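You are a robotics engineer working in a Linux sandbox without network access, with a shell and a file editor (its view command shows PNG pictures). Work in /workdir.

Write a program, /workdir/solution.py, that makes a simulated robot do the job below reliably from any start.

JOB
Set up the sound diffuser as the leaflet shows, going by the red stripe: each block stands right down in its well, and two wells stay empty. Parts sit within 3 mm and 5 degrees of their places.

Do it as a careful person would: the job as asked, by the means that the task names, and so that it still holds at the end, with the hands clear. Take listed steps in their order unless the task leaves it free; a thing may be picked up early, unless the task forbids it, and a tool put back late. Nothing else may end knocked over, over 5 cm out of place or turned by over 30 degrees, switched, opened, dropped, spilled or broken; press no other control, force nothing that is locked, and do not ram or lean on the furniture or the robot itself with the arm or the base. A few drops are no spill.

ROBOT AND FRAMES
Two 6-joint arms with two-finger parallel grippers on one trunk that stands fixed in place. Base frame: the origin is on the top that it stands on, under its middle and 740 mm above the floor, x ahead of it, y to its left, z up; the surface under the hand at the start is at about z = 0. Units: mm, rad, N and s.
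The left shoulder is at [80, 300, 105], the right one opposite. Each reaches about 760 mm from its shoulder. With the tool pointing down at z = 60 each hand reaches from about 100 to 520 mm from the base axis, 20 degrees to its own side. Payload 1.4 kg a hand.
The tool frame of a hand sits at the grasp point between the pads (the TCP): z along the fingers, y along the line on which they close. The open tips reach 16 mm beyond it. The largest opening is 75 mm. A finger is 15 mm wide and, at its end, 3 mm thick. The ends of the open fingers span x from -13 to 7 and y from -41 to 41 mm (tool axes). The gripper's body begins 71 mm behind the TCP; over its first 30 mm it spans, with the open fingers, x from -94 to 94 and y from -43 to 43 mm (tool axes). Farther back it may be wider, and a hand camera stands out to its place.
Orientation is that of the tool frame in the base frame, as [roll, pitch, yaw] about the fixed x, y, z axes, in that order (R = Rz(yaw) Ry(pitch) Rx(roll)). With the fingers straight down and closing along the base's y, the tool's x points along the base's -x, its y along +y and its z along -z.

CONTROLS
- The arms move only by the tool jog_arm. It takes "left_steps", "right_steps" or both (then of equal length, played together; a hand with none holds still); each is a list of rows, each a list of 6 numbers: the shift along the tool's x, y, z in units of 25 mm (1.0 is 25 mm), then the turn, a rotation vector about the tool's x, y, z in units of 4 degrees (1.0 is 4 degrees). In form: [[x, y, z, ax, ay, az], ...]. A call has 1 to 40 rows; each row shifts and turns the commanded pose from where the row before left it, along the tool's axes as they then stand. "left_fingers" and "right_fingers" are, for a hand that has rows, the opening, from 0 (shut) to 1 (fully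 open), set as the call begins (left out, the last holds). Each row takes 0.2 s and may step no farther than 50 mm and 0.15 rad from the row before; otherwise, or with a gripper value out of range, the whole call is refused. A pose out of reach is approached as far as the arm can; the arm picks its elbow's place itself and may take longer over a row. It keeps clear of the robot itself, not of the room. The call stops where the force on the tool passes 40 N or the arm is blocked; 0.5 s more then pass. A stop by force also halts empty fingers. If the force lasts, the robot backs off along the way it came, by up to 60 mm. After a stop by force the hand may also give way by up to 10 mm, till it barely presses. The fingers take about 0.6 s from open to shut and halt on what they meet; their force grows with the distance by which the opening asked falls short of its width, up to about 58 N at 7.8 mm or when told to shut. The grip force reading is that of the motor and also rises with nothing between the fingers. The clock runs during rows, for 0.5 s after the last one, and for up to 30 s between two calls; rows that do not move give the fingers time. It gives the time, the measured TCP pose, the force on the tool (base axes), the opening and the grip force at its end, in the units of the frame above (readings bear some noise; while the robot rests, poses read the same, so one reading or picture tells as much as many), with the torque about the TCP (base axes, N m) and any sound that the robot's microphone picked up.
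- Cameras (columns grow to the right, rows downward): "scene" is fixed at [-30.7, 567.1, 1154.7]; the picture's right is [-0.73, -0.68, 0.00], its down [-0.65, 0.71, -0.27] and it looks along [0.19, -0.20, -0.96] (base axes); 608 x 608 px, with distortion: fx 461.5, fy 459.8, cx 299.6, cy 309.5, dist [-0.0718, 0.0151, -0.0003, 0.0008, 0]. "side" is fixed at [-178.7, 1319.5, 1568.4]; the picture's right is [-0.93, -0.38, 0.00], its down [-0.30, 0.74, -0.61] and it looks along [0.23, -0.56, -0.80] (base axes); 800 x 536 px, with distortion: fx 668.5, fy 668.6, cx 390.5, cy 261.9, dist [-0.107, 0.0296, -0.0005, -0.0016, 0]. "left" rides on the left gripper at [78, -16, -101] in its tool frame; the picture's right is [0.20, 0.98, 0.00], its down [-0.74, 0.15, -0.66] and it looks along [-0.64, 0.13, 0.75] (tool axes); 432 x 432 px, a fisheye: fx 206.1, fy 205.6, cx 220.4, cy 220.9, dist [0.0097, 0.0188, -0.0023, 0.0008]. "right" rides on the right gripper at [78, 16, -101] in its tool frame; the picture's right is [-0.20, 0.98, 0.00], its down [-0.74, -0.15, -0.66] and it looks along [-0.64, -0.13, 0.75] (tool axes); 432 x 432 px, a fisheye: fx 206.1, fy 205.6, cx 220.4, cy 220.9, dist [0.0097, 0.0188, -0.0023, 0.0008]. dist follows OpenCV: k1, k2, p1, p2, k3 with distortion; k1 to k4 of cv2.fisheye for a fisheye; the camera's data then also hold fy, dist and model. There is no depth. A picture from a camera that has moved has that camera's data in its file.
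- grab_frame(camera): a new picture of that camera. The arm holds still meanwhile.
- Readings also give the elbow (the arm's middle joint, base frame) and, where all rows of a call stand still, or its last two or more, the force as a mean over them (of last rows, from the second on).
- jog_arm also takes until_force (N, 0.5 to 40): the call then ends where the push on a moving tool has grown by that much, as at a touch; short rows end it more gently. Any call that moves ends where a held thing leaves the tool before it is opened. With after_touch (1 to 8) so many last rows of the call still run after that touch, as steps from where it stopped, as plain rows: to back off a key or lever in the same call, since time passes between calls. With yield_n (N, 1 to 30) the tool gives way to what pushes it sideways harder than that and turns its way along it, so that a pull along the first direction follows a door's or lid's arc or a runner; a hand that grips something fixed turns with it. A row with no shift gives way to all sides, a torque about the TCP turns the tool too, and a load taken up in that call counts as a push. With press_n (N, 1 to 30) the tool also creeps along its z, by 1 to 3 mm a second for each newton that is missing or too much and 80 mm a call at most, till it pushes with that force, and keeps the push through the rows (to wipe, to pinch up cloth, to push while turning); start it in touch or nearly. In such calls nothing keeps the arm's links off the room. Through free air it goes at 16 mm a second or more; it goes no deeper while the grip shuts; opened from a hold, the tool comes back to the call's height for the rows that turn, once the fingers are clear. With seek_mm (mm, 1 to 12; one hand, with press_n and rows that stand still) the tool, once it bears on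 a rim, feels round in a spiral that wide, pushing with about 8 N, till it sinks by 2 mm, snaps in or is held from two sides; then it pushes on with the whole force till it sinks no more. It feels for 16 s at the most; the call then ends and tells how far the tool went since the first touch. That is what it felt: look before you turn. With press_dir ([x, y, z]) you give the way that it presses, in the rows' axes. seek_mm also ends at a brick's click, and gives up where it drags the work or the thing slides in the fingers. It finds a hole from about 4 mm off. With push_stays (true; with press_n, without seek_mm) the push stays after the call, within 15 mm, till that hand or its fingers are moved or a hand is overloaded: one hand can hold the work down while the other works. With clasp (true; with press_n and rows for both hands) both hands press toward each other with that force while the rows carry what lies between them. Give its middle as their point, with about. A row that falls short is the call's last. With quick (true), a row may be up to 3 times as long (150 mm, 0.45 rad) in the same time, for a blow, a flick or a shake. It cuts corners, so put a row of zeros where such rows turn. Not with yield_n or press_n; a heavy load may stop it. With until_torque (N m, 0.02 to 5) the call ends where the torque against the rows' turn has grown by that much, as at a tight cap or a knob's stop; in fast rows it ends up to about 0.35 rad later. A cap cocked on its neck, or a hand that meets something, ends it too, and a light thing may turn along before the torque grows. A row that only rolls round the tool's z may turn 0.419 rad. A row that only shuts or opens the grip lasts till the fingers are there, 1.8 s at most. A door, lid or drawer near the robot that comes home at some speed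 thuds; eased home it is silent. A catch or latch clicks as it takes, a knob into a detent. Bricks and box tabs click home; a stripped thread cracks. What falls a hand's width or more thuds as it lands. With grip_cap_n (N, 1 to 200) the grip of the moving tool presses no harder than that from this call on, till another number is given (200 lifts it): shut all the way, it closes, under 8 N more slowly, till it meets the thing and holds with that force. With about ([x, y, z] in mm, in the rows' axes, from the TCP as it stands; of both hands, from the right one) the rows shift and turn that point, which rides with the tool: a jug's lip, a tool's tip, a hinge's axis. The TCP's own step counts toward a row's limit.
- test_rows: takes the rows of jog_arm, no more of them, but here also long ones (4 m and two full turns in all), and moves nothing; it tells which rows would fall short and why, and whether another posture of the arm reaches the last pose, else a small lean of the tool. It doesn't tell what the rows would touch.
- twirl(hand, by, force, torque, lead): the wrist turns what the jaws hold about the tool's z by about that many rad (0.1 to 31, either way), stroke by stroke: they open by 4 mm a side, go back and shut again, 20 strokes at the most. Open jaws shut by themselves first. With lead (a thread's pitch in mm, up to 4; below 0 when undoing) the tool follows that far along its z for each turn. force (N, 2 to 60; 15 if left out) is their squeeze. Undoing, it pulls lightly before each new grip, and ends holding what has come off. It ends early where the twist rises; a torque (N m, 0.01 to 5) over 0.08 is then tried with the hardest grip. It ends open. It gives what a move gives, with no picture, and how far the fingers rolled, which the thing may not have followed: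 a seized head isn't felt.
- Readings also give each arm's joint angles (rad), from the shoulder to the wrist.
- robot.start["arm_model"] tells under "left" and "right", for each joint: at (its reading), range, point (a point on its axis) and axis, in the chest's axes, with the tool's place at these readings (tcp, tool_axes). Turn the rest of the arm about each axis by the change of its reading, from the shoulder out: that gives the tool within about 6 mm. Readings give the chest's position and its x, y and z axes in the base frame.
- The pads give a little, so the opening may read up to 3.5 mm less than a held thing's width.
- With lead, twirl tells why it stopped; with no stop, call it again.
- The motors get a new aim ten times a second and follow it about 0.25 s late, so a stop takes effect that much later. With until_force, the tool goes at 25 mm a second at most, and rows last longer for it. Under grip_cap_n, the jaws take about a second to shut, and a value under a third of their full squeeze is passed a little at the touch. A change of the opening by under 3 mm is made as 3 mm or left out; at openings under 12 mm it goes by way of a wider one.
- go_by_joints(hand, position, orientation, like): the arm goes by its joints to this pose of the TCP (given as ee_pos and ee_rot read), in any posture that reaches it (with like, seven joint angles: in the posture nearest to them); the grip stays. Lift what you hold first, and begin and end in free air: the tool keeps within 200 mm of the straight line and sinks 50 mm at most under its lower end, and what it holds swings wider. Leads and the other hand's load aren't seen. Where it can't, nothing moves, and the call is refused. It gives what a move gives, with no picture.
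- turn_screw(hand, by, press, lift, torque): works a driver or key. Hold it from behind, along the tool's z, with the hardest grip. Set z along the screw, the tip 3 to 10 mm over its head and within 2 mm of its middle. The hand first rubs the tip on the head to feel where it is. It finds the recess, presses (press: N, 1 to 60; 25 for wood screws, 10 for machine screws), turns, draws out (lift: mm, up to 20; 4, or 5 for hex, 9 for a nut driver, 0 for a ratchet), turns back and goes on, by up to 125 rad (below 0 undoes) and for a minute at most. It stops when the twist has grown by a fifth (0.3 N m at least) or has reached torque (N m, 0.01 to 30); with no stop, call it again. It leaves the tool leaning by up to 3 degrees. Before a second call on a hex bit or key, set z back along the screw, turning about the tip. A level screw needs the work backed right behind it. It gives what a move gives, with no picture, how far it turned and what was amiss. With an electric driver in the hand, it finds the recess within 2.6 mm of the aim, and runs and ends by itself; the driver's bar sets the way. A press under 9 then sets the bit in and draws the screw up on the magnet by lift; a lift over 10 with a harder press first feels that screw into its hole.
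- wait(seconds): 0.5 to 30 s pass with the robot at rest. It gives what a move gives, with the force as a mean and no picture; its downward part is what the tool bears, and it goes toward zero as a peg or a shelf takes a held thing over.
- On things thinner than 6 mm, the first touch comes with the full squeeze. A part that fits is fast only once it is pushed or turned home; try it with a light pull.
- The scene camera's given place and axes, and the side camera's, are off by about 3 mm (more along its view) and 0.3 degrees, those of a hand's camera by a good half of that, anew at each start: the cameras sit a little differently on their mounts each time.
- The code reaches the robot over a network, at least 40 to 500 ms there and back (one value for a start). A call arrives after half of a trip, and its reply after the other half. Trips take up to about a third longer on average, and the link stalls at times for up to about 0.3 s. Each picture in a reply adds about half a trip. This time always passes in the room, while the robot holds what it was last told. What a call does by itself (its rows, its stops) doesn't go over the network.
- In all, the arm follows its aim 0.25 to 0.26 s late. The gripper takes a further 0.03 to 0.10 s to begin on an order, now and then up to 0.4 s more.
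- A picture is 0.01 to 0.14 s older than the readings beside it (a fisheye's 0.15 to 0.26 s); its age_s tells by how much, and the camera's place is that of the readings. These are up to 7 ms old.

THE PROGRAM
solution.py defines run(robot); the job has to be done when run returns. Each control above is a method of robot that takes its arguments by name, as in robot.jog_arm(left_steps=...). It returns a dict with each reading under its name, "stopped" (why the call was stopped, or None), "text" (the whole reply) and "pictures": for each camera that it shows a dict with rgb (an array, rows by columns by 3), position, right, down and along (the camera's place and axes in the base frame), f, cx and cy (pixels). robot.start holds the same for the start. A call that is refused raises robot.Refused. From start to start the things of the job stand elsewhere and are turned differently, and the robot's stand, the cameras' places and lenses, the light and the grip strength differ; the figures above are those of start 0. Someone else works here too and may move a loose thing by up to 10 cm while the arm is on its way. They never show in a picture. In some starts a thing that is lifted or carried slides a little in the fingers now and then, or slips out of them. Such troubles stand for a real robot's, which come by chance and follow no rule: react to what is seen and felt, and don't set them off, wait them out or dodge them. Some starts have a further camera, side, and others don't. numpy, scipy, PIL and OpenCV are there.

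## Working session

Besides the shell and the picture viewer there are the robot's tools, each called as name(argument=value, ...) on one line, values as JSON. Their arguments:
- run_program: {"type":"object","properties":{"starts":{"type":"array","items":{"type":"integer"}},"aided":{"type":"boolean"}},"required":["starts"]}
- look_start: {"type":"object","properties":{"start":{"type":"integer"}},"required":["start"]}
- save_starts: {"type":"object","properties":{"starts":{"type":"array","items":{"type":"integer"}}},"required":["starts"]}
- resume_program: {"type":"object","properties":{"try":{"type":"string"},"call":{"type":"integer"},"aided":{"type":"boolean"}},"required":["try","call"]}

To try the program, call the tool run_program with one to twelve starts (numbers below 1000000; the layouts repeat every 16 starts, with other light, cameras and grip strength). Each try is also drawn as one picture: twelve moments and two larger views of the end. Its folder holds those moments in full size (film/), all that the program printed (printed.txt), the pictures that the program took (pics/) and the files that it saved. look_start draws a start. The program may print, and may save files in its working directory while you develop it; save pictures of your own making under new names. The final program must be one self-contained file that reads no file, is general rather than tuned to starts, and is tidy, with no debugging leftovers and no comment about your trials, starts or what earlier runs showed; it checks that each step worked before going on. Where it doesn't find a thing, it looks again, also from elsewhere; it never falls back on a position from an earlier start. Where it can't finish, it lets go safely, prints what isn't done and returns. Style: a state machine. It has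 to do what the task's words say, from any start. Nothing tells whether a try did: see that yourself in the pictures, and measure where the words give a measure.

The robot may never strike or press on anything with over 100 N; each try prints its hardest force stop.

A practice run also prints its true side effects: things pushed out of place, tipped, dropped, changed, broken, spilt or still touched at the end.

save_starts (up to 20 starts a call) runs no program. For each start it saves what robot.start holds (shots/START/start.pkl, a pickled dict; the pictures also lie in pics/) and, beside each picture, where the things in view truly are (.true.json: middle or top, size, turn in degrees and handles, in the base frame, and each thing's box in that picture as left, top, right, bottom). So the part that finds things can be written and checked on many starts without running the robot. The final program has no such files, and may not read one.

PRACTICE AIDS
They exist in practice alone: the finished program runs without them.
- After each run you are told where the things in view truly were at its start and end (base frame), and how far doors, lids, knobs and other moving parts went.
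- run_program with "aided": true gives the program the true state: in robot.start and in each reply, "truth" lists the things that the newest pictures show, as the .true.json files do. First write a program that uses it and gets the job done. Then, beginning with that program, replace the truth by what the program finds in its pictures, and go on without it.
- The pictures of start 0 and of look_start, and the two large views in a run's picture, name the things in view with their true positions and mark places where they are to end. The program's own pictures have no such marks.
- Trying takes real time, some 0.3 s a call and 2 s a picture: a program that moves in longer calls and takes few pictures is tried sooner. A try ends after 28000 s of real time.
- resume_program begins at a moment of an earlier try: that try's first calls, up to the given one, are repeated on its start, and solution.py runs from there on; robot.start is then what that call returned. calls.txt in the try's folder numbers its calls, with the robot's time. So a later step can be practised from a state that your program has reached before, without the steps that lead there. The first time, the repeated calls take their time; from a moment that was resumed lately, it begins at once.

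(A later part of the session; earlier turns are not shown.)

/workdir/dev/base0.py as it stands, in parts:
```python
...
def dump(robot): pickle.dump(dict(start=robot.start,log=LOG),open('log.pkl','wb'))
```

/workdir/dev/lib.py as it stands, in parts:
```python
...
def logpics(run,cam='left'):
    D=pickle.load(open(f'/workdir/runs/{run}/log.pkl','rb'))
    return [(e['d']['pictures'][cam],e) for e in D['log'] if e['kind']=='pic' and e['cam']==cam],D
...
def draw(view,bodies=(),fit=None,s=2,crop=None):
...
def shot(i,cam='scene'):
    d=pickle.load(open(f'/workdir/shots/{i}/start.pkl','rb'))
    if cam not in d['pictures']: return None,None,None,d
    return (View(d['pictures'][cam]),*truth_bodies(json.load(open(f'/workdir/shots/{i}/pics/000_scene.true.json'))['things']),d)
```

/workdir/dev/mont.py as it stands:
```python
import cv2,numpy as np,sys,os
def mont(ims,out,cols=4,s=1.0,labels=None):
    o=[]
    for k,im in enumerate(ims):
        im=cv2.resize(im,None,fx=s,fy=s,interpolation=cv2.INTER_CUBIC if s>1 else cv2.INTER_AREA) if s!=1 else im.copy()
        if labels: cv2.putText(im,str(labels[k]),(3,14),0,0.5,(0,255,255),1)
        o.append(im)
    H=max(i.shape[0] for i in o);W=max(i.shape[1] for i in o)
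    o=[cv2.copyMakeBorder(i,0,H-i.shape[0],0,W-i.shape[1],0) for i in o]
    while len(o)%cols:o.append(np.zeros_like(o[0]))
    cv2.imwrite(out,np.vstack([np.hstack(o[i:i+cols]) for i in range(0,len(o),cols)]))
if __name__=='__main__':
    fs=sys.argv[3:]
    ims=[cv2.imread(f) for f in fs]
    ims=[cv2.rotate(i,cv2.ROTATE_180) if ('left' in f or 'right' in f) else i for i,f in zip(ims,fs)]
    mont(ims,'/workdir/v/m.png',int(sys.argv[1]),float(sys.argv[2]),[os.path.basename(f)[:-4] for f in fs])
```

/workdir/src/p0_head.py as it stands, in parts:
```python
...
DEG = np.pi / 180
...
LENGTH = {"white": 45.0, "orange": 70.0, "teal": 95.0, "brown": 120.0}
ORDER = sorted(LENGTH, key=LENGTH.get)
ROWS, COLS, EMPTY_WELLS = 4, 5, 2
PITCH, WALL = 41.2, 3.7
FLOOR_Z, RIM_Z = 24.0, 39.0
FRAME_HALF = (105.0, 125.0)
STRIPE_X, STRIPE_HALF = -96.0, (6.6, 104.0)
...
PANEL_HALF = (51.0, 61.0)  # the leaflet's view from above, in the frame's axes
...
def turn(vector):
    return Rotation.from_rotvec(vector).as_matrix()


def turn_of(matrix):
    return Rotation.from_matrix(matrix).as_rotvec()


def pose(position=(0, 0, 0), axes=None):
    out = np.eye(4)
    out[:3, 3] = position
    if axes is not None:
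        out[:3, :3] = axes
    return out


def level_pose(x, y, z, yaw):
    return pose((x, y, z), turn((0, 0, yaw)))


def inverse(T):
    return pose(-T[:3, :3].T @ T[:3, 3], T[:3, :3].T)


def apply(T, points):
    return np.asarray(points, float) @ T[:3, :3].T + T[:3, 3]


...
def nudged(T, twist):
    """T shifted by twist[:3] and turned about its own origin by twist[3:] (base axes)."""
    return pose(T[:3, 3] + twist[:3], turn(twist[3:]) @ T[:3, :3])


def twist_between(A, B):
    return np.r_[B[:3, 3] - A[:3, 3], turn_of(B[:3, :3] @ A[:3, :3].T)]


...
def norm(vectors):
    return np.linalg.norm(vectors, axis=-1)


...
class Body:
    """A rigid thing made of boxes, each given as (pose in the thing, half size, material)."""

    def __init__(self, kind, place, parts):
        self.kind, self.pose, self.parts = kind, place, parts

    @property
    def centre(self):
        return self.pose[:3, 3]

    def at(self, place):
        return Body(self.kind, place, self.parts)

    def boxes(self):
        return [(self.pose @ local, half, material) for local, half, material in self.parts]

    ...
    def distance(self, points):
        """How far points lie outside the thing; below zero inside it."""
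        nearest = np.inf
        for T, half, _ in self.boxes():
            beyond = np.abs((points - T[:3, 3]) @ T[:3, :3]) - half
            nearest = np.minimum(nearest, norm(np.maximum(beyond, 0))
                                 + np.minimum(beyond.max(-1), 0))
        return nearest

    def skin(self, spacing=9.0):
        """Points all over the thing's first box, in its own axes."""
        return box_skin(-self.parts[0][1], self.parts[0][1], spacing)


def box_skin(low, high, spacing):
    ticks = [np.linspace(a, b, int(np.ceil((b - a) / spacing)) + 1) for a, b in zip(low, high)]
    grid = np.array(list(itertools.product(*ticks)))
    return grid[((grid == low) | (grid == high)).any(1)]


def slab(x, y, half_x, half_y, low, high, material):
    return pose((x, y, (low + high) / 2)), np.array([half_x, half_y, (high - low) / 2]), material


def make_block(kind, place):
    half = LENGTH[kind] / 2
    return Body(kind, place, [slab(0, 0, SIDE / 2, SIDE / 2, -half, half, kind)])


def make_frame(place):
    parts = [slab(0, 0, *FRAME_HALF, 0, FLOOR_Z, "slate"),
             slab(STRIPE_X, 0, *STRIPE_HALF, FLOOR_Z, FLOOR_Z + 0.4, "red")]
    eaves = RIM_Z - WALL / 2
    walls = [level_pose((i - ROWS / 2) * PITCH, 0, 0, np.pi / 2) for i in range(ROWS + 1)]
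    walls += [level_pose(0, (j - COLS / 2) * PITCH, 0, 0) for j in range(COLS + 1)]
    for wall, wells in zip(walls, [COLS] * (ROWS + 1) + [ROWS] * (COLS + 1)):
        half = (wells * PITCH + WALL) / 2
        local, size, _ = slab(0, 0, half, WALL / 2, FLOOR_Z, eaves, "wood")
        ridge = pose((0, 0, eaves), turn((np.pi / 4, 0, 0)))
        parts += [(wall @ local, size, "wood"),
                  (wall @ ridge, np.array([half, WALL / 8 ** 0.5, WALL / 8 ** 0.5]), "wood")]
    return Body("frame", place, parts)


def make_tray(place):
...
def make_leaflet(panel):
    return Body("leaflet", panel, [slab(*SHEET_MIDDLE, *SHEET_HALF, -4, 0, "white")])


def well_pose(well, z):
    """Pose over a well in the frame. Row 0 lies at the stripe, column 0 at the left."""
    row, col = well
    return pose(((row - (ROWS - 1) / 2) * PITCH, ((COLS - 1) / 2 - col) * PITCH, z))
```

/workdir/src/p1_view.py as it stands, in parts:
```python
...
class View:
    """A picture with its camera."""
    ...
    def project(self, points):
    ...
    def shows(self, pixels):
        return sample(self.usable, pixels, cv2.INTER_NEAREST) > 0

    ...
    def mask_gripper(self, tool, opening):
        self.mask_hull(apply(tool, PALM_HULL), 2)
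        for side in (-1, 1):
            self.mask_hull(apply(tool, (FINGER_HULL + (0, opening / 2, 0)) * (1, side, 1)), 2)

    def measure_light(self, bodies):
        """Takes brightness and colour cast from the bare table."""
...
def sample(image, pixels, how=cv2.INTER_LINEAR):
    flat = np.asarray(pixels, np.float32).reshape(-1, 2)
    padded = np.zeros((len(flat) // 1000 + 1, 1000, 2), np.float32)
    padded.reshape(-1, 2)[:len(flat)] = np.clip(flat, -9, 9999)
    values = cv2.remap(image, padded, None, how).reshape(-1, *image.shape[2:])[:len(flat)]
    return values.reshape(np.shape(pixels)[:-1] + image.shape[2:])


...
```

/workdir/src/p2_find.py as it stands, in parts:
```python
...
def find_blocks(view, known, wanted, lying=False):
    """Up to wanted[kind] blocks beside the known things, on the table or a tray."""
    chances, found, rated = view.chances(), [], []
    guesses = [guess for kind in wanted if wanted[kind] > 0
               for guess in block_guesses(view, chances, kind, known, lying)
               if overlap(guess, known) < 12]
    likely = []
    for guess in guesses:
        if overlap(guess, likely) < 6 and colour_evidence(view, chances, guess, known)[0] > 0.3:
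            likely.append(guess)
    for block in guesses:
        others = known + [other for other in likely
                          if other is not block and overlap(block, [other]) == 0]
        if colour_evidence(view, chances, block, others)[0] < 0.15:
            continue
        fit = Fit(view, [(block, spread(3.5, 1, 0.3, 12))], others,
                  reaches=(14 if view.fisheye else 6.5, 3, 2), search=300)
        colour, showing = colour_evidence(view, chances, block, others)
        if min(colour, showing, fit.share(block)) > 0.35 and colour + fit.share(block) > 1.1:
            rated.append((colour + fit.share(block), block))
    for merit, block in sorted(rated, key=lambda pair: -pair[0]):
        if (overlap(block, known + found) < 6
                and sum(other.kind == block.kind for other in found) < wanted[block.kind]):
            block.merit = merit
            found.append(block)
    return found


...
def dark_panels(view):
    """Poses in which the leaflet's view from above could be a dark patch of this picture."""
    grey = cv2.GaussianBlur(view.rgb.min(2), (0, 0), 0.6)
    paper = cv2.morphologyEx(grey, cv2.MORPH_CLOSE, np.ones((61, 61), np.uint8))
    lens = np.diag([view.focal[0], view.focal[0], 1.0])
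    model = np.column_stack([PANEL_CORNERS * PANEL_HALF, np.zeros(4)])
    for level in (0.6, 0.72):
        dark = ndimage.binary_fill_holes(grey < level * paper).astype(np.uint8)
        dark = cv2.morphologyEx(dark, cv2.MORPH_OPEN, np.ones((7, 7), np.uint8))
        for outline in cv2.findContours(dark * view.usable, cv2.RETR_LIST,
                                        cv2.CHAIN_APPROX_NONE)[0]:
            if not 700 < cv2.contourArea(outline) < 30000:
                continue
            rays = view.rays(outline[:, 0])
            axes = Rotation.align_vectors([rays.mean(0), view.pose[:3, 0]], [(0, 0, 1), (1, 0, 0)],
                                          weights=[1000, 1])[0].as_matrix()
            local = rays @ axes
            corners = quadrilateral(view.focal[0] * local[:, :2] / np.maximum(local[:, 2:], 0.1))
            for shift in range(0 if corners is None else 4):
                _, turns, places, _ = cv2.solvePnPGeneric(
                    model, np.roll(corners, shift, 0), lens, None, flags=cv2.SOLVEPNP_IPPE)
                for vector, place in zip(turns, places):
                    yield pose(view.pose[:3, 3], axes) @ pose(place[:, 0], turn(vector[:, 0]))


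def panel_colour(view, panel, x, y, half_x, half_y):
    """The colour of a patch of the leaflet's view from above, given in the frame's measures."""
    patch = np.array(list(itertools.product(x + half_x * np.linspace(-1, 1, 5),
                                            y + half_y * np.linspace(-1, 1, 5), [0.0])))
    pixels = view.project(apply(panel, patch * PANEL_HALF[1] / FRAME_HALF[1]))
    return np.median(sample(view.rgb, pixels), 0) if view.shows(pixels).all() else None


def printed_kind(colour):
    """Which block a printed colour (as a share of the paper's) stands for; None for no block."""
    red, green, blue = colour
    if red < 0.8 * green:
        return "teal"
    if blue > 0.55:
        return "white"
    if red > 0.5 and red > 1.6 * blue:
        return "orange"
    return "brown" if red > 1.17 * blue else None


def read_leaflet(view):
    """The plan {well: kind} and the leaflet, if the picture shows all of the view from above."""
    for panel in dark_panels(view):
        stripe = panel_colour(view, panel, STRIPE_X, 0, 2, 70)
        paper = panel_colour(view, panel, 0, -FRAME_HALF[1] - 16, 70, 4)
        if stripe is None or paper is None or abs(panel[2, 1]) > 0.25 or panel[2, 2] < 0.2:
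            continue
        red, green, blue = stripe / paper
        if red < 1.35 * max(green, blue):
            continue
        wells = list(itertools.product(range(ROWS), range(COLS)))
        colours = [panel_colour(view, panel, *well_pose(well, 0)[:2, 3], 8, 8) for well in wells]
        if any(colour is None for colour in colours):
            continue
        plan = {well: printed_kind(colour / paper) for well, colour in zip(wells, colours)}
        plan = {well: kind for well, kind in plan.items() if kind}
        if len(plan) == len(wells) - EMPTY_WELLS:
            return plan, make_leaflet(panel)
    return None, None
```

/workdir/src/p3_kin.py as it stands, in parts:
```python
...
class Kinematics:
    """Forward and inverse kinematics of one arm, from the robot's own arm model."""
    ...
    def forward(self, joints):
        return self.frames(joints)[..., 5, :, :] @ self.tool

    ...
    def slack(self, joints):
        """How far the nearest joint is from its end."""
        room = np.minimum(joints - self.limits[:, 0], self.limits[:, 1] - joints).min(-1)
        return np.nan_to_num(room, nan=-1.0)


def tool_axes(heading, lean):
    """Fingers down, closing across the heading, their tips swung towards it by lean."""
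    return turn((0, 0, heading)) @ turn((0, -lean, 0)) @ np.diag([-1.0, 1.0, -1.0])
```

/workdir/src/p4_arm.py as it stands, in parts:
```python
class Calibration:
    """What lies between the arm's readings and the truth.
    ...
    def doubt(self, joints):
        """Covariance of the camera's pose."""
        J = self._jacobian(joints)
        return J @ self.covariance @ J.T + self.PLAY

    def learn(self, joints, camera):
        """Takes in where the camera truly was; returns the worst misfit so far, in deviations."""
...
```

```bash
cd /workdir && python3 - <<'E'
import re
p='src/p0_head.py';s=open(p).read()
s=s.replace('''    def __init__(self, kind, place, parts):
        self.kind, self.pose, self.parts = kind, place, parts
''','''    def __init__(self, kind, place, parts, bulk=None):
        self.kind, self.pose, self.parts = kind, place, parts
        self.bulk = bulk or parts  # fewer boxes that fill the same room
''')
s=s.replace("return Body(self.kind, place, self.parts)","return Body(self.kind, place, self.parts, self.bulk)")
s=s.replace('''        for T, half, _ in self.boxes():
            beyond = np.abs((points - T[:3, 3]) @ T[:3, :3]) - half
''','''        for local, half, _ in self.bulk:
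            beyond = np.abs(apply(inverse(self.pose @ local), points)) - half
''')
s=s.replace('''    return Body("frame", place, parts)
''','''    grid = slab(0, 0, (ROWS * PITCH + WALL) / 2, (COLS * PITCH + WALL) / 2, 0, RIM_Z, "wood")
    return Body("frame", place, parts, [parts[0], grid])
''')
s=s.replace('''def box_skin(low, high, spacing):
    ticks = [np.linspace(a, b, int(np.ceil((b - a) / spacing)) + 1) for a, b in zip(low, high)]
    grid = np.array(list(itertools.product(*ticks)))
''','''def box_skin(low, high, spacing):
    ticks = [np.linspace(a, b, int(np.ceil((b - a) / spacing)) + 1) for a, b in zip(low, high)]
    grid = np.stack(np.meshgrid(*ticks), -1).reshape(-1, 3)
''')
open(p,'w').write(s)
E
cat >> src/p4_arm.py <<'E'


class Arm:
    """Moves one arm along paths of joint readings, making up for the joints' friction."""

    FULL_OPENING = 75.0
    FRICTION = np.array([7, 7, 10, 8, 8, 8]) / 1000
    SHAKE = np.array([10, 6, 6, 14, 14, 14]) / 1000
    SETTLING = (2, -1.8, 1.6, -1.4, 1.2, -1, 0.8, -0.6, 0.3, 0, 0)

    def __init__(self, robot, hand):
        self.robot, self.hand = robot, hand
        self.kin = Kinematics(robot.start, hand)
        self.calibration = Calibration(self.kin, View(robot.start["pictures"][hand]).pose)
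        self._read(robot.start)
        self.aim = self.kin.tool

    def _read(self, reply):
        axes = Rotation.from_euler("xyz", reply[self.hand + "_ee_rot"]).as_matrix()
        self.joints = self.kin.inverse(pose(reply[self.hand + "_ee_pos"], axes))
        self.opening = reply[self.hand + "_width"]
        self.reply = reply

    @property
    def tool(self):
        return self.calibration.tool(self.joints)

    def _play(self, aims, **options):
        """Sends one row for each set of joint angles; False if the arm didn't get through."""
        for first in range(0, len(aims), 40):
            rows = []
            for aim in self.kin.forward(aims[first:first + 40]):
                step, self.aim = inverse(self.aim) @ aim, aim
                rows.append(np.r_[step[:3, 3] / 25, turn_of(step[:3, :3]) / (4 * DEG)].tolist())
            reply = self.robot.jog_arm(**{self.hand + "_steps": rows}, **options)
            self._read(reply)
            if reply["stopped"] or any("out of reach" in key for key in reply):
                self.aim = self.kin.forward(self.joints)
                return False
        return True

    def _paced(self, leg, pace):
        """Joint angles along a leg, row by row, starting and ending gently."""
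        places = self.kin.forward(leg)[:, :3, 3]
        length = np.maximum(norm(np.diff(places, axis=0)),
                            200 * np.abs(np.diff(leg, axis=0)).sum(1))
        length = np.r_[0, np.cumsum(length + 1e-6)]
        rows = int(1.57 * length[-1] / pace) + 1
        marks = length[-1] * np.sin(np.arange(1, rows + 1) / rows * np.pi / 2) ** 2
        return np.column_stack([np.interp(marks, length, angles) for angles in leg.T])

    def follow(self, legs, pace=28.0, settle=True, shake=0.0, **options):
        """Goes along the legs at up to pace mm a row. A fading shake lets the joints settle."""
        path = np.vstack([self._paced(np.array(leg), pace) for leg in legs])
        motion = np.diff(path, axis=0, prepend=[self.joints])
        aims = path + self.FRICTION * np.clip(motion / 0.001, -1, 1)
        if shake:
            aims = path + np.outer(shake * (-1.0) ** np.arange(len(path)), self.SHAKE)
        if settle:
            aims = np.vstack([aims, path[-1] + np.outer(self.SETTLING, self.SHAKE)])
        done = self._play(aims, **options)
        if settle:
            self.aim = self.kin.forward(self.joints)
        return done

    def fingers(self, opening, **options):
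        share = float(np.clip(opening / self.FULL_OPENING, 0, 1))
        self._read(self.robot.jog_arm(**{self.hand + "_steps": [[0.0] * 6] * 4,
                                         self.hand + "_fingers": share}, **options))

    def look(self):
        """A view of the hand camera at its calibrated pose."""
        view = View(self.robot.grab_frame(camera=self.hand)["pictures"][self.hand])
        self.joints = self.kin.inverse(view.pose @ inverse(self.calibration.mount))
        view.pose = self.calibration.camera(self.joints)
        view.mask_gripper(self.tool, self.opening)
        return view
E
cat > src/p5_plan.py <<'E'


# ---------------------------------------------------------------- planning

CAMERA_BALL, CAMERA_RADIUS = np.array([82.0, -16.0, -105.0]), 22.0
PICK_OPENING, RELEASE_OPENING = 52.0, 46.0
HOVER = 38.0
TRAVEL_GAP = 15.0

# Ways to hold a block by its upper end: the fingers' lean, and how deep the grasp point lies.
GRASPS = list(itertools.product(np.arange(-10, 91, 5) * DEG, (2.0, 8.0, 15.0)))
QUARTER_TURNS = np.array([pose(axes=turn((0, 0, k * np.pi / 2))) for k in range(4)])
SYMMETRIES = np.vstack([QUARTER_TURNS, pose(axes=turn((np.pi, 0, 0))) @ QUARTER_TURNS])


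def grasp_poses(kind):
    """The tool's pose in a block, for each grasp."""
    return np.array([pose((0, 0, LENGTH[kind] / 2 - depth), tool_axes(0, lean))
                     for lean, depth in GRASPS])


def hand_cloud(opening):
    """Points on the fingers, the gripper's body and the camera (tool frame)."""
    ball = box_skin((-1, -1, -1), (1, 1, 1), 0.5)
    parts = [box_skin((-94, -43, -101), (8, 43, -71), 11),
             box_skin((-80, -36, -200), (-8, 36, -110), 24),
             CAMERA_BALL + CAMERA_RADIUS * ball / norm(ball)[:, None]]
    for z in np.arange(16, -71, -7):
        back, thickness = np.interp(z, (-55, 16), (-60, -4)), np.interp(z, (-36, 16), (21, 3))
        section = box_skin((back, opening / 2, z), (7, opening / 2 + thickness, z), 11)
        parts += [section, section * (1, -1, 1)]
    return np.vstack(parts)


def clearance(tools, cloud, bodies, enough=25.0):
    """For each tool pose, the gap between a cloud that it carries and the table or any body."""
    points = cloud @ tools[:, :3, :3].transpose(0, 2, 1) + tools[:, None, :3, 3]
    gaps = np.minimum(points[..., 2], enough)
    low, high = points.min(1), points.max(1)
    for body in bodies:
        corners = body.corners()
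        start, end = corners.min(0) - enough, corners.max(0) + enough
        for k in np.flatnonzero(((high > start) & (low < end)).all(1)):
            near = ((points[k] > start) & (points[k] < end)).all(1)
            gaps[k, near] = np.minimum(gaps[k, near], body.distance(points[k, near]))
    return gaps.min(1)


def raised(tools, heights):
    return tools + np.multiply.outer(heights, pose((0, 0, 1)) - np.eye(4))


class Planner:
    """Finds grasps and clear paths for an arm."""

    JOINT_MARGIN = 0.04

    def __init__(self, calibration):
        self.calibration, self.kin = calibration, calibration.kin

    def possible(self, joints):
        """Whether the joints are in their ranges and the hand camera is clear of the arm."""
        frames = self.kin.frames(np.nan_to_num(joints))
        camera, shoulder, elbow = (
            frames[..., link, :3, :3] @ point + frames[..., link, :3, 3] for link, point in
            ((5, apply(self.kin.tool, self.calibration.mount[:3, 3])),
             (1, self.kin.points[1]), (1, self.kin.points[2])))
        clear = self.kin.slack(joints) > self.JOINT_MARGIN
        for end, least in ((self.kin.base, 82.0), (elbow, 58.0)):
            link, offset = end - shoulder, camera - shoulder
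            share = np.clip((offset * link).sum(-1) / (link * link).sum(-1), 0, 1)
            clear &= norm(offset - share[..., None] * link) > least
        return clear & (joints[..., 2] < 2.65)

    def bearing(self, point):
        return np.arctan2(*(point - self.kin.base)[1::-1])

    def eased(self, tool, pivot=(0, 0, 0)):
        """Joints for a pose, leant outwards about the pivot as far as need be; None if in vain."""
        point = apply(tool, pivot)
        axis = turn((0, 0, self.bearing(point))) @ (0, -1, 0)
        leans = np.tile(np.eye(4), (46, 1, 1))
        leans[:, :3, :3] = turn(np.outer(np.arange(46) * 1.5 * DEG, axis))
        joints = self.calibration.joints(pose(point) @ leans @ pose(-point) @ tool)
        possible = np.flatnonzero(self.possible(joints))
        return joints[possible[0]] if len(possible) else None

    def column(self, joints, pivot, top):
        """Joints that take the pivot straight up to the height top, or as far as it goes."""
        tool, path = self.calibration.tool(joints), [joints]
        rise = max(0.0, top - apply(tool, pivot)[2])
        for height in np.linspace(0, rise, int(np.ceil(rise / 10)) + 1)[1:]:
            joints = self.eased(raised(tool, height), pivot)
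            if joints is None:
                break
            path.append(joints)
        return np.array(path)

    def line(self, joints, goal):
        """Joints that take the tool straight to a pose; None if the arm can't follow."""
        start = self.calibration.tool(joints)
        twist = twist_between(start, goal)
        shares = np.linspace(0, 1, int(norm(twist[:3]) / 8) + 2)
        path = self.calibration.joints(np.array([nudged(start, s * twist) for s in shares]))
        return path if (self.kin.slack(path[1:]) > 0.005).all() else None

    def route(self, start, goal, cloud, pivot, bodies):
        """Legs up, across and down between two postures, as low as is safe; None if none is."""
        best, best_gap = None, 4.0
        for top in np.arange(40, 290, 15):
            up, down = self.column(start, pivot, top), self.column(goal, pivot, top)[::-1]
            across = np.linspace(up[-1], down[0], int(norm(up[-1] - down[0]) / 0.04) + 2)
            if not self.possible(across[2:-1]).all():
                continue
            gap = clearance(self.calibration.tool(across), cloud, bodies).min()
            if gap > best_gap:
                best, best_gap = [leg for leg in (up, across, down) if len(leg) > 1], gap
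            if gap >= TRAVEL_GAP:
                break
        return best

    def rate_grasps(self, block, bodies, opening, rise):
        """For each grasp, how well the hand fits at this block, and the tool's pose for that.

        The hand has to be able to rise straight by rise. Below zero, a grasp is out of the question.
        """
        tools = ((block.pose @ SYMMETRIES)[:, None] @ grasp_poses(block.kind)).reshape(-1, 4, 4)
        joints = self.calibration.joints(tools)
        possible = self.possible(joints)
        for height in (rise / 2, rise):
            possible &= self.possible(self.calibration.joints(raised(tools, height)))
        merit = np.full(len(tools), -1.0)
        gaps = clearance(tools[possible], hand_cloud(opening), bodies, 12.0)
        comfort = np.minimum(self.kin.slack(joints[possible]), 0.2) * 10
        merit[possible] = np.where(gaps > 2, 3 + 8 * np.sqrt(np.abs(gaps - 2)) + comfort
                                   - np.abs(joints[possible, 5]), -1)
        merit = merit.reshape(len(SYMMETRIES), -1)
        return merit.max(0), tools[merit.argmax(0) * len(GRASPS) + np.arange(len(GRASPS))]
E
cat > dev/t3.py <<'E'
exec(open('/workdir/dev/lib.py').read())
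PLAN={(r,c):dict(w='white',o='orange',t='teal',b='brown')[ch] for r,row in enumerate('bw.bo otowb wb.tw twbot'.split()) for c,ch in enumerate(row) if ch!='.'}
_,fr,bl,st=shot(int(sys.argv[1]))
K=Kinematics(st,'left');C=Calibration(K,View(st['pictures']['left']).pose);PL=Planner(C)
C.errors[3]=float(sys.argv[2])*DEG
if len(sys.argv)>3: fr.pose=level_pose(*map(float,sys.argv[3:5]),0,float(sys.argv[5])*DEG)
trays=[make_tray(level_pose(216,566,0,0)),make_tray(level_pose(216,-46,0,0))]
leaf=make_leaflet(pose((477,360,62),turn((0,0,-8*DEG))@turn((0,-60*DEG,0))))
seated={}
G=np.array(GRASPS)
for kind in ORDER:
  while True:
    t=time.time()
    B=[b for b in bl if b.kind==kind];W=[w for w in PLAN if PLAN[w]==kind and w not in seated]
    if not B: break
    fixed=[fr,leaf]+trays+list(seated.values())
    picks=[PL.rate_grasps(b,fixed+[o for o in bl if o is not b],PICK_OPENING,HOVER) for b in B]
    def wall(w): return max([RIM_Z]+[FLOOR_Z+LENGTH[b.kind] for v,b in seated.items() if abs(v[0]-w[0])+abs(v[1]-w[1])==1])
    goals=[make_block(kind,fr.pose@well_pose(w,FLOOR_Z+LENGTH[kind]/2)) for w in W]
    places=[PL.rate_grasps(g,fixed+bl,RELEASE_OPENING,wall(w)+10-FLOOR_Z) for g,w in zip(goals,W)]
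    A=np.array([m for m,_ in picks])[:,None];Bm=np.array([m for m,_ in places])[None]
    M=np.where(np.minimum(A,Bm)>0,A+Bm+.2*G[:,1]-6*abs(G[:,0]-10*DEG),-100)
    i,j=linear_sum_assignment(-M.max(2))
    k=np.argmax([M[a,b].max() for a,b in zip(i,j)]);a,b=i[k],j[k];g=M[a,b].argmax()
    if M[a,b,g]<0: print('STUCK',kind,W,[x.centre for x in B],[[tuple(v) for v in (G[m>0]/(DEG,1)).round().astype(int).tolist()] for m,_ in picks+places]);sys.exit()
    T1,T2=picks[a][1][g],places[b][1][g];bl.remove(B[a])
    held=inverse(grasp_poses(kind)[g]);cloud=np.vstack([hand_cloud(36),apply(held,B[a].skin())]);piv=apply(held,(0,0,-LENGTH[kind]/2))
    t1=time.time()
    R=PL.route(C.joints(T1),C.joints(raised(T2,wall(W[b])+10-FLOOR_Z)),cloud,piv,fixed+bl)
    print(kind,B[a].centre[:2],W[b],'lean',round(G[g,0]/DEG),'d',G[g,1],'gaps',clearance(T1[None],hand_cloud(PICK_OPENING),fixed+bl),clearance(T2[None],hand_cloud(RELEASE_OPENING),fixed+bl),'j6',C.joints(T1)[[2,5]],C.joints(T2)[5].round(2),R and [round(C.tool(l[-1])[2,3]) for l in R],round(t1-t,1),round(time.time()-t1,1))
    seated[W[b]]=goals[b]
E
python3 dev/t3.py 0 0; python3 dev/t3.py 0 -6; python3 dev/t3.py 0 6
```

```text
white [181.  88.] (3, 1) lean 45 d 2.0 gaps [7.77] [11.74] j6 [ 2.65 -0.55] -0.0 [113, 113, 92] 0.2 0.0
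white [181. 499.] (2, 4) lean 40 d 2.0 gaps [6.4] [11.24] j6 [2.61 0.53] 0.57 [158, 158, 92] 0.2 0.1
white [ 181. -180.] (2, 0) lean 15 d 2.0 gaps [5.15] [10.73] j6 [ 0.85 -0.15] 1.38 [158, 158, 92] 0.1 0.1
white [ 181. -113.] (1, 3) lean 25 d 2.0 gaps [5.6] [9.09] j6 [ 1.64 -0.26] 0.46 [173, 173, 92] 0.1 0.1
white [181. 566.] (0, 1) lean -5 d 2.0 gaps [3.77] [11.71] j6 [1.74 0.33] -0.01 [187, 185, 92] 0.0 0.1
orange [181. 432.] (0, 4) lean 10 d 15.0 gaps [12.1] [12.57] j6 [ 2.35 -0.81] 0.67 [140, 140, 104] 0.2 0.1
orange [181. 700.] (1, 0) lean 15 d 2.0 gaps [13.05] [18.15] j6 [ 1.29 -1.27] -0.23 [212, 213, 147] 0.1 0.1
orange [181. 633.] (3, 3) lean 20 d 15.0 gaps [12.73] [18.23] j6 [ 1.75 -1.17] 0.3 [200, 200, 104] 0.1 0.1
orange [181.  21.] (1, 2) lean 5 d 15.0 gaps [6.25] [13.28] j6 [ 1.82 -0.44] -1.2 [200, 199, 134] 0.0 0.1
teal [251. -79.] (3, 0) lean 10 d 15.0 gaps [12.29] [18.03] j6 [ 1.15 -0.41] -0.15 [223, 225, 159] 0.1 0.1
teal [181. -46.] (2, 3) lean 10 d 15.0 gaps [15.07] [13.53] j6 [1.52 1.24] 0.33 [223, 225, 184] 0.1 0.1
teal [251. 466.] (3, 4) lean 10 d 15.0 gaps [13.35] [13.24] j6 [2.02 0.79] -1.08 [224, 224, 184] 0.1 0.2
teal [ 251. -146.] (1, 1) lean 20 d 2.0 gaps [21.77] [5.57] j6 [ 0.89 -0.48] -0.01 [207, 208, 197] 0.0 0.1
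brown [251.  55.] (3, 2) lean 15 d 15.0 gaps [25.] [17.73] j6 [ 1.78 -0.65] 0.15 [249, 249, 209] 0.1 0.1
brown [251. 533.] (1, 4) lean 15 d 15.0 gaps [25.] [12.27] j6 [1.81 0.67] 0.58 [263, 261, 209] 0.1 0.2
brown [251. 600.] (0, 0) lean 20 d 15.0 gaps [25.] [12.16] j6 [1.68 0.53] -0.31 [235, 233, 209] 0.1 0.1
brown [251. 667.] (2, 1) lean 40 d 15.0 gaps [25.] [9.85] j6 [1.79 0.55] -0.01 [265, 265, 234] 0.0 0.1
brown [251. -12.] (0, 3) lean 40 d 15.0 gaps [19.38] [9.85] j6 [ 1.99 -0.55] 0.76 [280, 253, 209] 0.0 0.2
white [181.  88.] (3, 1) lean 45 d 2.0 gaps [7.77] [11.74] j6 [ 2.6  -0.64] -0.0 [113, 113, 92] 0.2 0.0
white [181. 499.] (2, 4) lean 40 d 2.0 gaps [6.4] [11.24] j6 [2.57 0.62] 0.5 [158, 158, 92] 0.2 0.1
white [ 181. -113.] (2, 0) lean 25 d 2.0 gaps [5.6] [10.54] j6 [ 1.6  -0.32] 1.52 [188, 187, 92] 0.1 0.1
white [181. 566.] (0, 1) lean 0 d 2.0 gaps [3.77] [12.] j6 [1.78 0.41] -0.0 [187, 186, 92] 0.1 0.1
white [ 181. -180.] (1, 3) lean 15 d 8.0 gaps [4.58] [4.73] j6 [ 0.81 -0.2 ] 0.37 [152, 152, 86] 0.0 0.1
orange [181. 432.] (0, 4) lean 10 d 15.0 gaps [12.1] [12.57] j6 [ 2.31 -0.73] 0.6 [140, 140, 104] 0.2 0.1
orange [181. 700.] (1, 0) lean 15 d 2.0 gaps [13.05] [18.15] j6 [ 1.26 -1.21] -0.2 [211, 213, 147] 0.1 0.1
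orange [181. 633.] (3, 3) lean 20 d 15.0 gaps [12.73] [18.23] j6 [ 1.73 -1.1 ] 0.27 [200, 200, 104] 0.1 0.1
orange [181.  21.] (1, 2) lean 5 d 15.0 gaps [6.25] [13.28] j6 [ 1.78 -0.51] -1.24 [199, 198, 134] 0.0 0.1
teal [251. 466.] (2, 3) lean 10 d 15.0 gaps [13.35] [13.53] j6 [1.96 0.85] 0.3 [195, 195, 184] 0.1 0.1
teal [181. -46.] (3, 0) lean 10 d 15.0 gaps [15.07] [18.03] j6 [1.48 1.18] -0.14 [237, 238, 159] 0.1 0.1
teal [251. -79.] (3, 4) lean 15 d 2.0 gaps [25.] [5.73] j6 [ 1.16 -0.47] 0.39 [235, 237, 197] 0.1 0.1
teal [ 251. -146.] (1, 1) lean 25 d 2.0 gaps [11.52] [5.54] j6 [ 0.99 -0.53] -0.01 [222, 223, 197] 0.0 0.1
brown [251.  55.] (3, 2) lean 20 d 15.0 gaps [25.] [17.57] j6 [ 1.79 -0.72] 0.14 [249, 250, 209] 0.1 0.1
brown [251. 533.] (1, 4) lean 20 d 15.0 gaps [25.] [12.16] j6 [1.82 0.75] 0.55 [263, 262, 209] 0.1 0.1
brown [251. 600.] (0, 0) lean 25 d 15.0 gaps [25.] [12.26] j6 [1.71 0.59] -0.28 [250, 247, 209] 0.1 0.1
brown [251. -12.] (2, 1) lean 40 d 15.0 gaps [19.38] [9.85] j6 [ 1.93 -0.61] -0.0 [265, 265, 234] 0.0 0.1
brown [251. 667.] (0, 3) lean 40 d 15.0 gaps [25.] [9.85] j6 [1.73 0.61] 0.6 [265, 265, 209] 0.0 0.2
white [181.  88.] (3, 1) lean 40 d 2.0 gaps [7.16] [11.24] j6 [ 2.61 -0.45] -0.01 [113, 113, 92] 0.2 0.0
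white [181. 499.] (2, 4) lean 40 d 2.0 gaps [6.4] [11.24] j6 [2.64 0.42] 0.65 [173, 173, 92] 0.2 0.1
white [ 181. -180.] (0, 1) lean 15 d 2.0 gaps [5.15] [10.73] j6 [ 0.89 -0.11] 1.56 [158, 157, 92] 0.1 0.1
white [ 181. -113.] (2, 0) lean 25 d 2.0 gaps [5.6] [10.54] j6 [ 1.67 -0.21] 1.5 [188, 188, 92] 0.1 0.1
white [181. 566.] (1, 3) lean 0 d 2.0 gaps [3.77] [12.] j6 [1.84 0.27] 1.81 [188, 188, 92] 0.1 0.1
orange [181. 432.] (3, 3) lean 10 d 15.0 gaps [12.1] [17.87] j6 [ 2.37 -0.92] 0.31 [170, 170, 104] 0.2 0.1
orange [181. 700.] (1, 2) lean 0 d 15.0 gaps [10.25] [12.47] j6 [1.01 0.21] -1.07 [198, 199, 134] 0.1 0.1
orange [181. 633.] (0, 4) lean 20 d 15.0 gaps [12.73] [18.23] j6 [ 1.76 -1.24] -0.78 [200, 200, 104] 0.1 0.1
orange [181.  21.] (1, 0) lean 5 d 15.0 gaps [6.25] [13.28] j6 [ 1.84 -0.36] -0.23 [200, 200, 134] 0.0 0.1
teal [251. -79.] (2, 3) lean 10 d 15.0 gaps [12.29] [13.53] j6 [ 1.21 -0.36] 0.36 [224, 225, 184] 0.1 0.1
teal [ 251. -146.] (3, 0) lean 15 d 15.0 gaps [19.12] [17.73] j6 [ 0.82 -0.43] -0.17 [165, 165, 159] 0.1 0.1
teal [181. -46.] (3, 4) lean 10 d 15.0 gaps [15.07] [13.24] j6 [1.54 1.31] -1.04 [224, 225, 184] 0.1 0.1
teal [251. 466.] (1, 1) lean 10 d 2.0 gaps [18.79] [6.03] j6 [2.02 0.72] -0.01 [208, 208, 197] 0.0 0.1
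brown [251.  55.] (3, 2) lean 10 d 15.0 gaps [24.43] [17.87] j6 [ 1.75 -0.56] 0.15 [249, 249, 209] 0.1 0.1
brown [251. 533.] (1, 4) lean 10 d 15.0 gaps [24.12] [12.57] j6 [1.78 0.58] 0.62 [263, 261, 209] 0.1 0.2
brown [251. 600.] (0, 0) lean 20 d 15.0 gaps [25.] [12.16] j6 [1.72 0.47] -0.39 [235, 233, 209] 0.1 0.1
brown [251. 667.] (2, 1) lean 40 d 15.0 gaps [25.] [9.85] j6 [1.84 0.5 ] -0.01 [265, 265, 234] 0.0 0.1
brown [251. -12.] (0, 3) lean 40 d 15.0 gaps [19.38] [9.85] j6 [ 2.03 -0.49] 1.0 [250, 225, 209] 0.0 0.3
```

```bash
cd /workdir && cat > dev/t4.py <<'E'
exec(open('/workdir/dev/lib.py').read())
ims=[]
for run,n in (('003_start0',0),('004_start10',10),('005_start4',4)):
    P,D=logpics(run)
    st=D['start'];K=Kinematics(st,'left');C=Calibration(K,View(st['pictures']['left']).pose)
    _,fr,bl,_=shot(n)
    for k,(p,e) in enumerate(P[:2 if n==10 else 12]):
        v=View(p);q=K.inverse(v.pose@inverse(C.mount))
        v.pose=C.camera(q);v.mask_gripper(C.tool(q),e['last']['left_width']);v.measure_light([fr]+bl)
        f=Fit(v,[(fr,None)],bl,camera=C.doubt(q),reaches=(45 if k==0 else 16,8,4,3),search=4000)
        C.learn(q,v.pose)
    pickle.dump(C.errors,open(f'v/cal{n}.pkl','wb'))
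    for k,(p,e) in enumerate(P):
        v=View(p);q=K.inverse(v.pose@inverse(C.mount))
        v.pose=C.camera(q);v.mask_gripper(C.tool(q),e['last']['left_width'])
        plan,leaf=read_leaflet(v)
        if plan:
            print(n,k,' '.join(''.join(plan.get((r,c),'.')[0] for c in range(5)) for r in range(4)),leaf.centre,leaf.pose[:3,2],leaf.corners()[:,2].min().round(),C.tool(q)[:3,3])
            ims.append(draw(v,[leaf],s=1))
mont(ims[:12],'v/m.png',4)
E
python3 dev/t4.py
```

```text
0 8 bw.bo otowb wb.tw twbot [464.92 385.07  58.84] [-0.84  0.21  0.5 ] -1.0 [261.76 267.4  141.41]
0 11 bwbbo wwobo btobb w.bt. [549.91 582.24  32.95] [-0.84  0.19  0.5 ] -32.0 [282.39 330.75 164.56]
0 17 bw.bo otowb wb.tw twbot [470.45 387.74  54.61] [-0.84  0.2   0.5 ] -5.0 [259.82 304.29 185.1 ]
10 1 bbbob .bbob ow.bb owwbb [698.13 434.22 -84.71] [-0.75 -0.6   0.27] -163.0 [259.41 256.1  105.29]
10 4 bbbbb wbbbo tobbb b.tt. [515.58 575.65  42.06] [-0.86  0.01  0.51] -23.0 [296.48 191.41  78.09]
10 8 bw.bo otowb wb.tw twbot [480.91 378.5   61.56] [-0.88 -0.04  0.48] 2.0 [218.5  298.36 215.36]
10 11 bw.bo otowb wb.tw twbot [476.56 374.72  59.98] [-0.86 -0.04  0.51] -1.0 [245.47 250.89 134.71]
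10 12 bw.bo otowb otbtw wb.tw [476.38 372.66  52.19] [-0.37 -0.08  0.92] 19.0 [247.35 248.4   88.22]
10 15 bw.bo otowb wb.tw twbot [474.37 378.44  60.59] [-0.86 -0.06  0.5 ] 2.0 [258.58 303.14 143.27]
4 2 bbbbo bwobo btobb w.bt. [534.12 569.11  37.66] [-0.82 -0.04  0.57] -29.0 [287.62 233.27 134.68]
4 4 .bboo owwbb .ttww boott [480.08 347.2   56.95] [-0.69  0.66  0.3 ] -86.0 [241.82 240.46 122.97]
4 5 bw.bo otowb wb.tw twbot [475.12 367.59  58.52] [-0.91  0.22  0.36] -31.0 [261.38 288.97 143.2 ]
4 6 .bboo owwbb .ttww boott [472.69 345.69  59.52] [-0.7   0.66  0.28] -73.0 [279.73 254.79  93.81]
4 7 ww.bo btowb wb.tw twbot [474.66 367.54  58.59] [-0.9   0.22  0.37] -30.0 [256.79 260.86 138.14]
4 9 bbbbo bwobo bto.b w.btt [525.24 561.87  44.36] [-0.82 -0.01  0.57] -19.0 [292.72 245.42 122.92]
4 14 bw.bo otowb wb.tw twbot [476.33 370.51  58.73] [-0.9   0.04  0.42] -0.0 [276.32 284.63 111.65]
4 15 bw.bo otowb wb.tw twbot [472.73 368.19  59.71] [-0.92  0.14  0.36] -19.0 [265.36 267.75 145.02]
```

View /workdir/v/m.png

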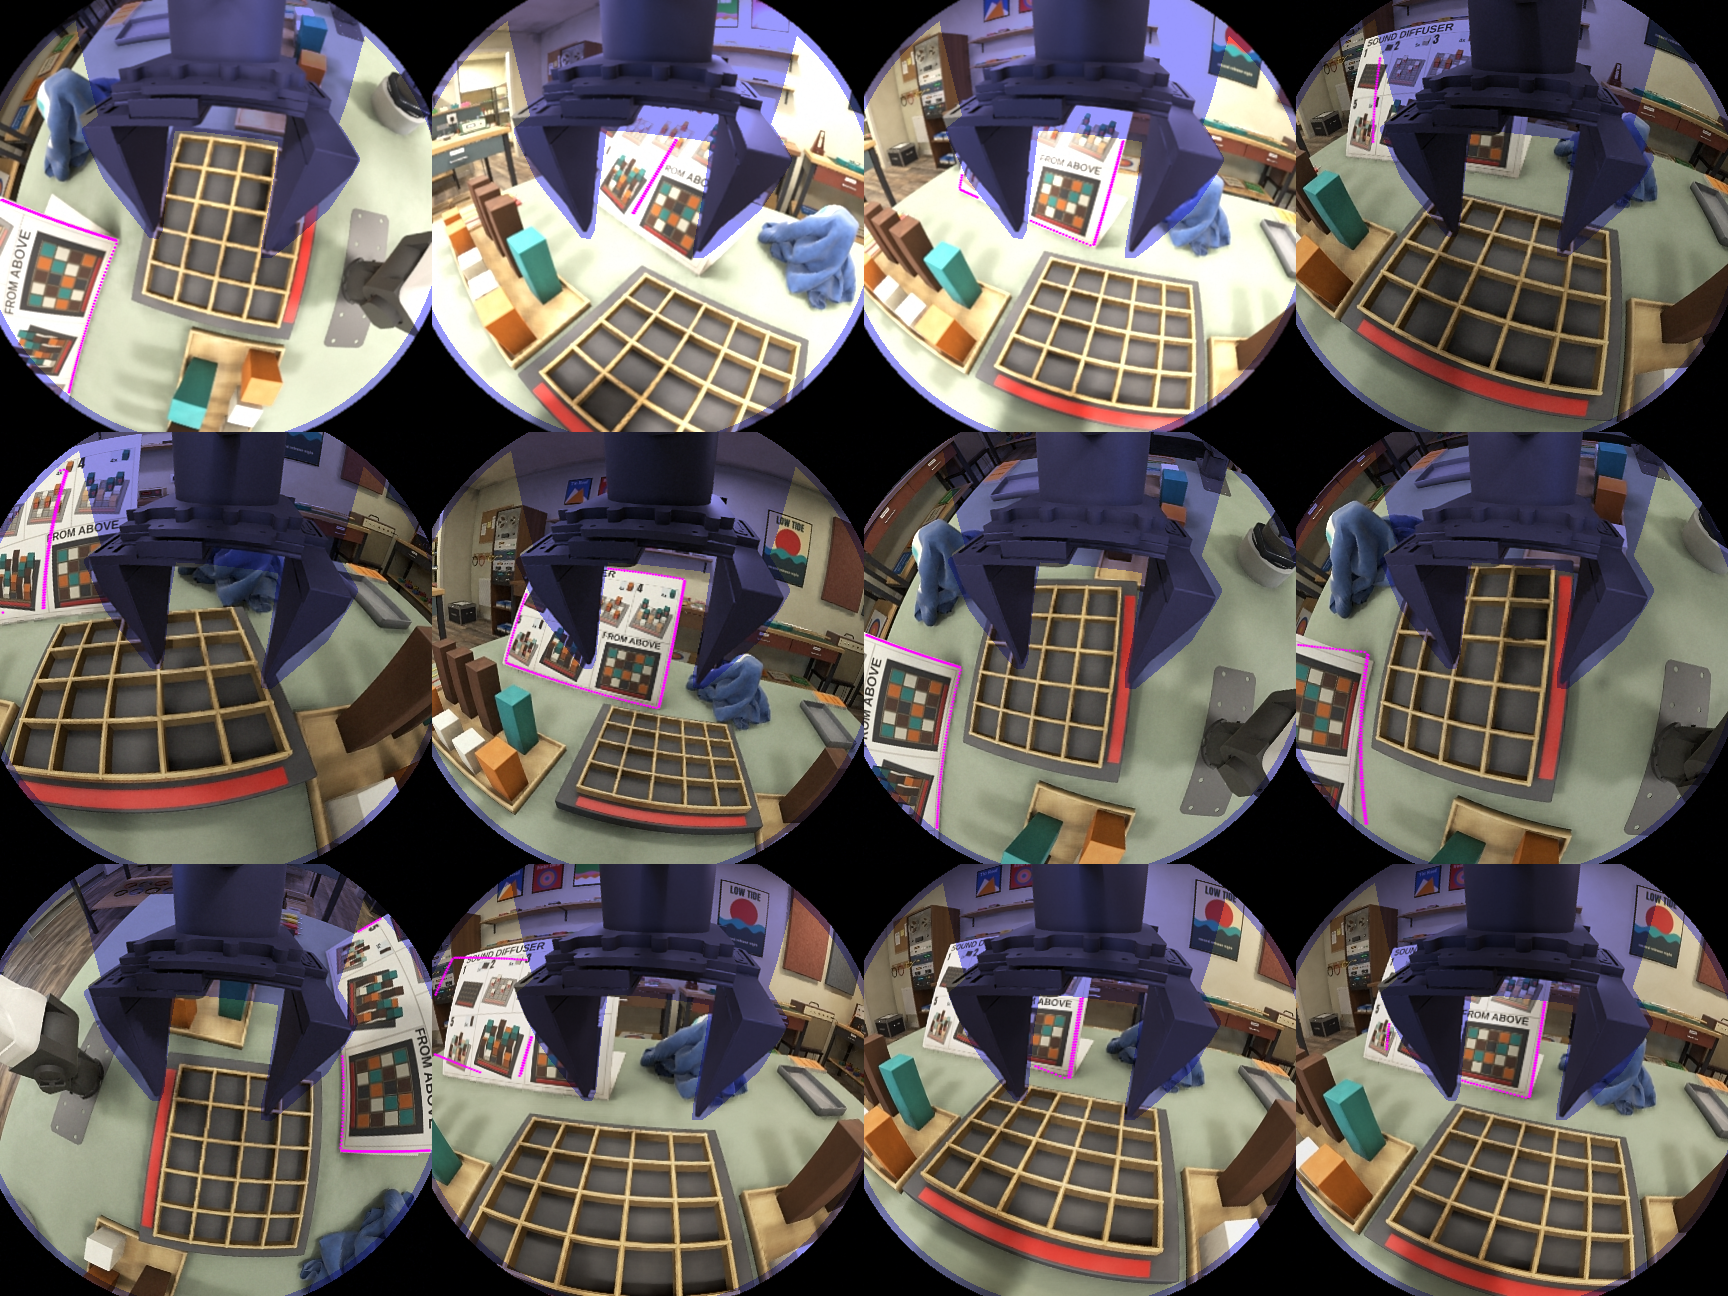

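```bash
cd /workdir && python3 - <<'E'
p='src/p2_find.py';s=open(p).read()
a=s.index("            for shift in range(0 if corners is None else 4):")
b=s.index("def printed_kind")
s=s[:a]+'''            for shift in range(0 if corners is None else 4):
                _, turns, places, misfits = cv2.solvePnPGeneric(
                    model, np.roll(corners, shift, 0), lens, None, flags=cv2.SOLVEPNP_IPPE)
                for vector, place, misfit in zip(turns, places, misfits):
                    if misfit < 1.0:
                        yield pose(view.pose[:3, 3], axes) @ pose(place[:, 0], turn(vector[:, 0]))


def panel_patch(view, panel, x, y, half_x, half_y):
    """The colours in a patch of the leaflet's view from above, given in the frame's measures."""
    patch = np.array(list(itertools.product(x + half_x * np.linspace(-1, 1, 5),
                                            y + half_y * np.linspace(-1, 1, 5), [0.0])))
    pixels = view.project(apply(panel, patch * PANEL_HALF[1] / FRAME_HALF[1]))
    return np.where(view.shows(pixels)[:, None], sample(view.rgb, pixels), np.nan)


'''+s[b:]
a=s.index("def read_leaflet")
s=s[:a]+'''def read_leaflet(view):
    """The plan {well: kind} and the leaflet, if the picture shows all of the view from above."""
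    wells = list(itertools.product(range(ROWS), range(COLS)))
    for panel in dark_panels(view):
        leaflet = make_leaflet(panel)
        if abs(panel[2, 1]) > 0.1 or panel[2, 2] < 0.1 or abs(leaflet.corners()[:, 2].min()) > 25:
            continue
        paper = np.median(panel_patch(view, panel, 0, -FRAME_HALF[1] - 16, 70, 4), 0) + 1
        red, green, blue = np.median(panel_patch(view, panel, STRIPE_X, 0, 2, 70), 0) / paper
        cells = np.array([panel_patch(view, panel, *well_pose(well, 0)[:2, 3], 8, 8)
                          for well in wells]) / paper
        if DBG: print('   ', red / max(green, blue), cells.std(1).mean(), cells.std(1).mean(1).max())
        if red > 1.35 * max(green, blue) and cells.std(1).mean(1).max() < 0.07:
            plan = {well: printed_kind(colour) for well, colour in zip(wells, np.median(cells, 1))}
            plan = {well: kind for well, kind in plan.items() if kind}
            if len(plan) == len(wells) - EMPTY_WELLS:
                return plan, leaflet
    return None, None
'''
s=s.replace("            block.merit = merit\n","").replace("for merit, block in sorted(rated","for _, block in sorted(rated")
open(p,'w').write(s)
E
sed -i '1a DBG=1' dev/t4.py; python3 dev/t4.py
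```

```text
    2.188286 0.0041377596 0.008724735
0 8 bw.bo otowb wb.tw twbot [464.92 385.07  58.84] [-0.84  0.21  0.5 ] -1.0 [261.76 267.4  141.41]
    2.2085934 nan nan
    2.2792022 nan nan
    nan nan nan
    nan nan nan
    2.1173303 0.0069767786 0.015632026
0 17 bw.bo otowb wb.tw twbot [470.45 387.74  54.61] [-0.84  0.2   0.5 ] -5.0 [259.82 304.29 185.1 ]
    2.2984467 0.009159927 0.0152502805
10 8 bw.bo otowb wb.tw twbot [480.91 378.5   61.56] [-0.88 -0.04  0.48] 2.0 [218.5  298.36 215.36]
    2.4813993 0.0069113583 0.011282328
10 11 bw.bo otowb wb.tw twbot [476.56 374.72  59.98] [-0.86 -0.04  0.51] -1.0 [245.47 250.89 134.71]
    2.6441717 0.007808351 0.012481154
10 15 bw.bo otowb wb.tw twbot [474.37 378.44  60.59] [-0.86 -0.06  0.5 ] 2.0 [258.58 303.14 143.27]
    2.4885485 0.009219032 0.016916646
4 14 bw.bo otowb wb.tw twbot [476.33 370.51  58.73] [-0.9   0.04  0.42] -0.0 [276.32 284.63 111.65]
    2.5152357 0.028510703 0.1432512
    2.5434194 0.029514318 0.15178405
```

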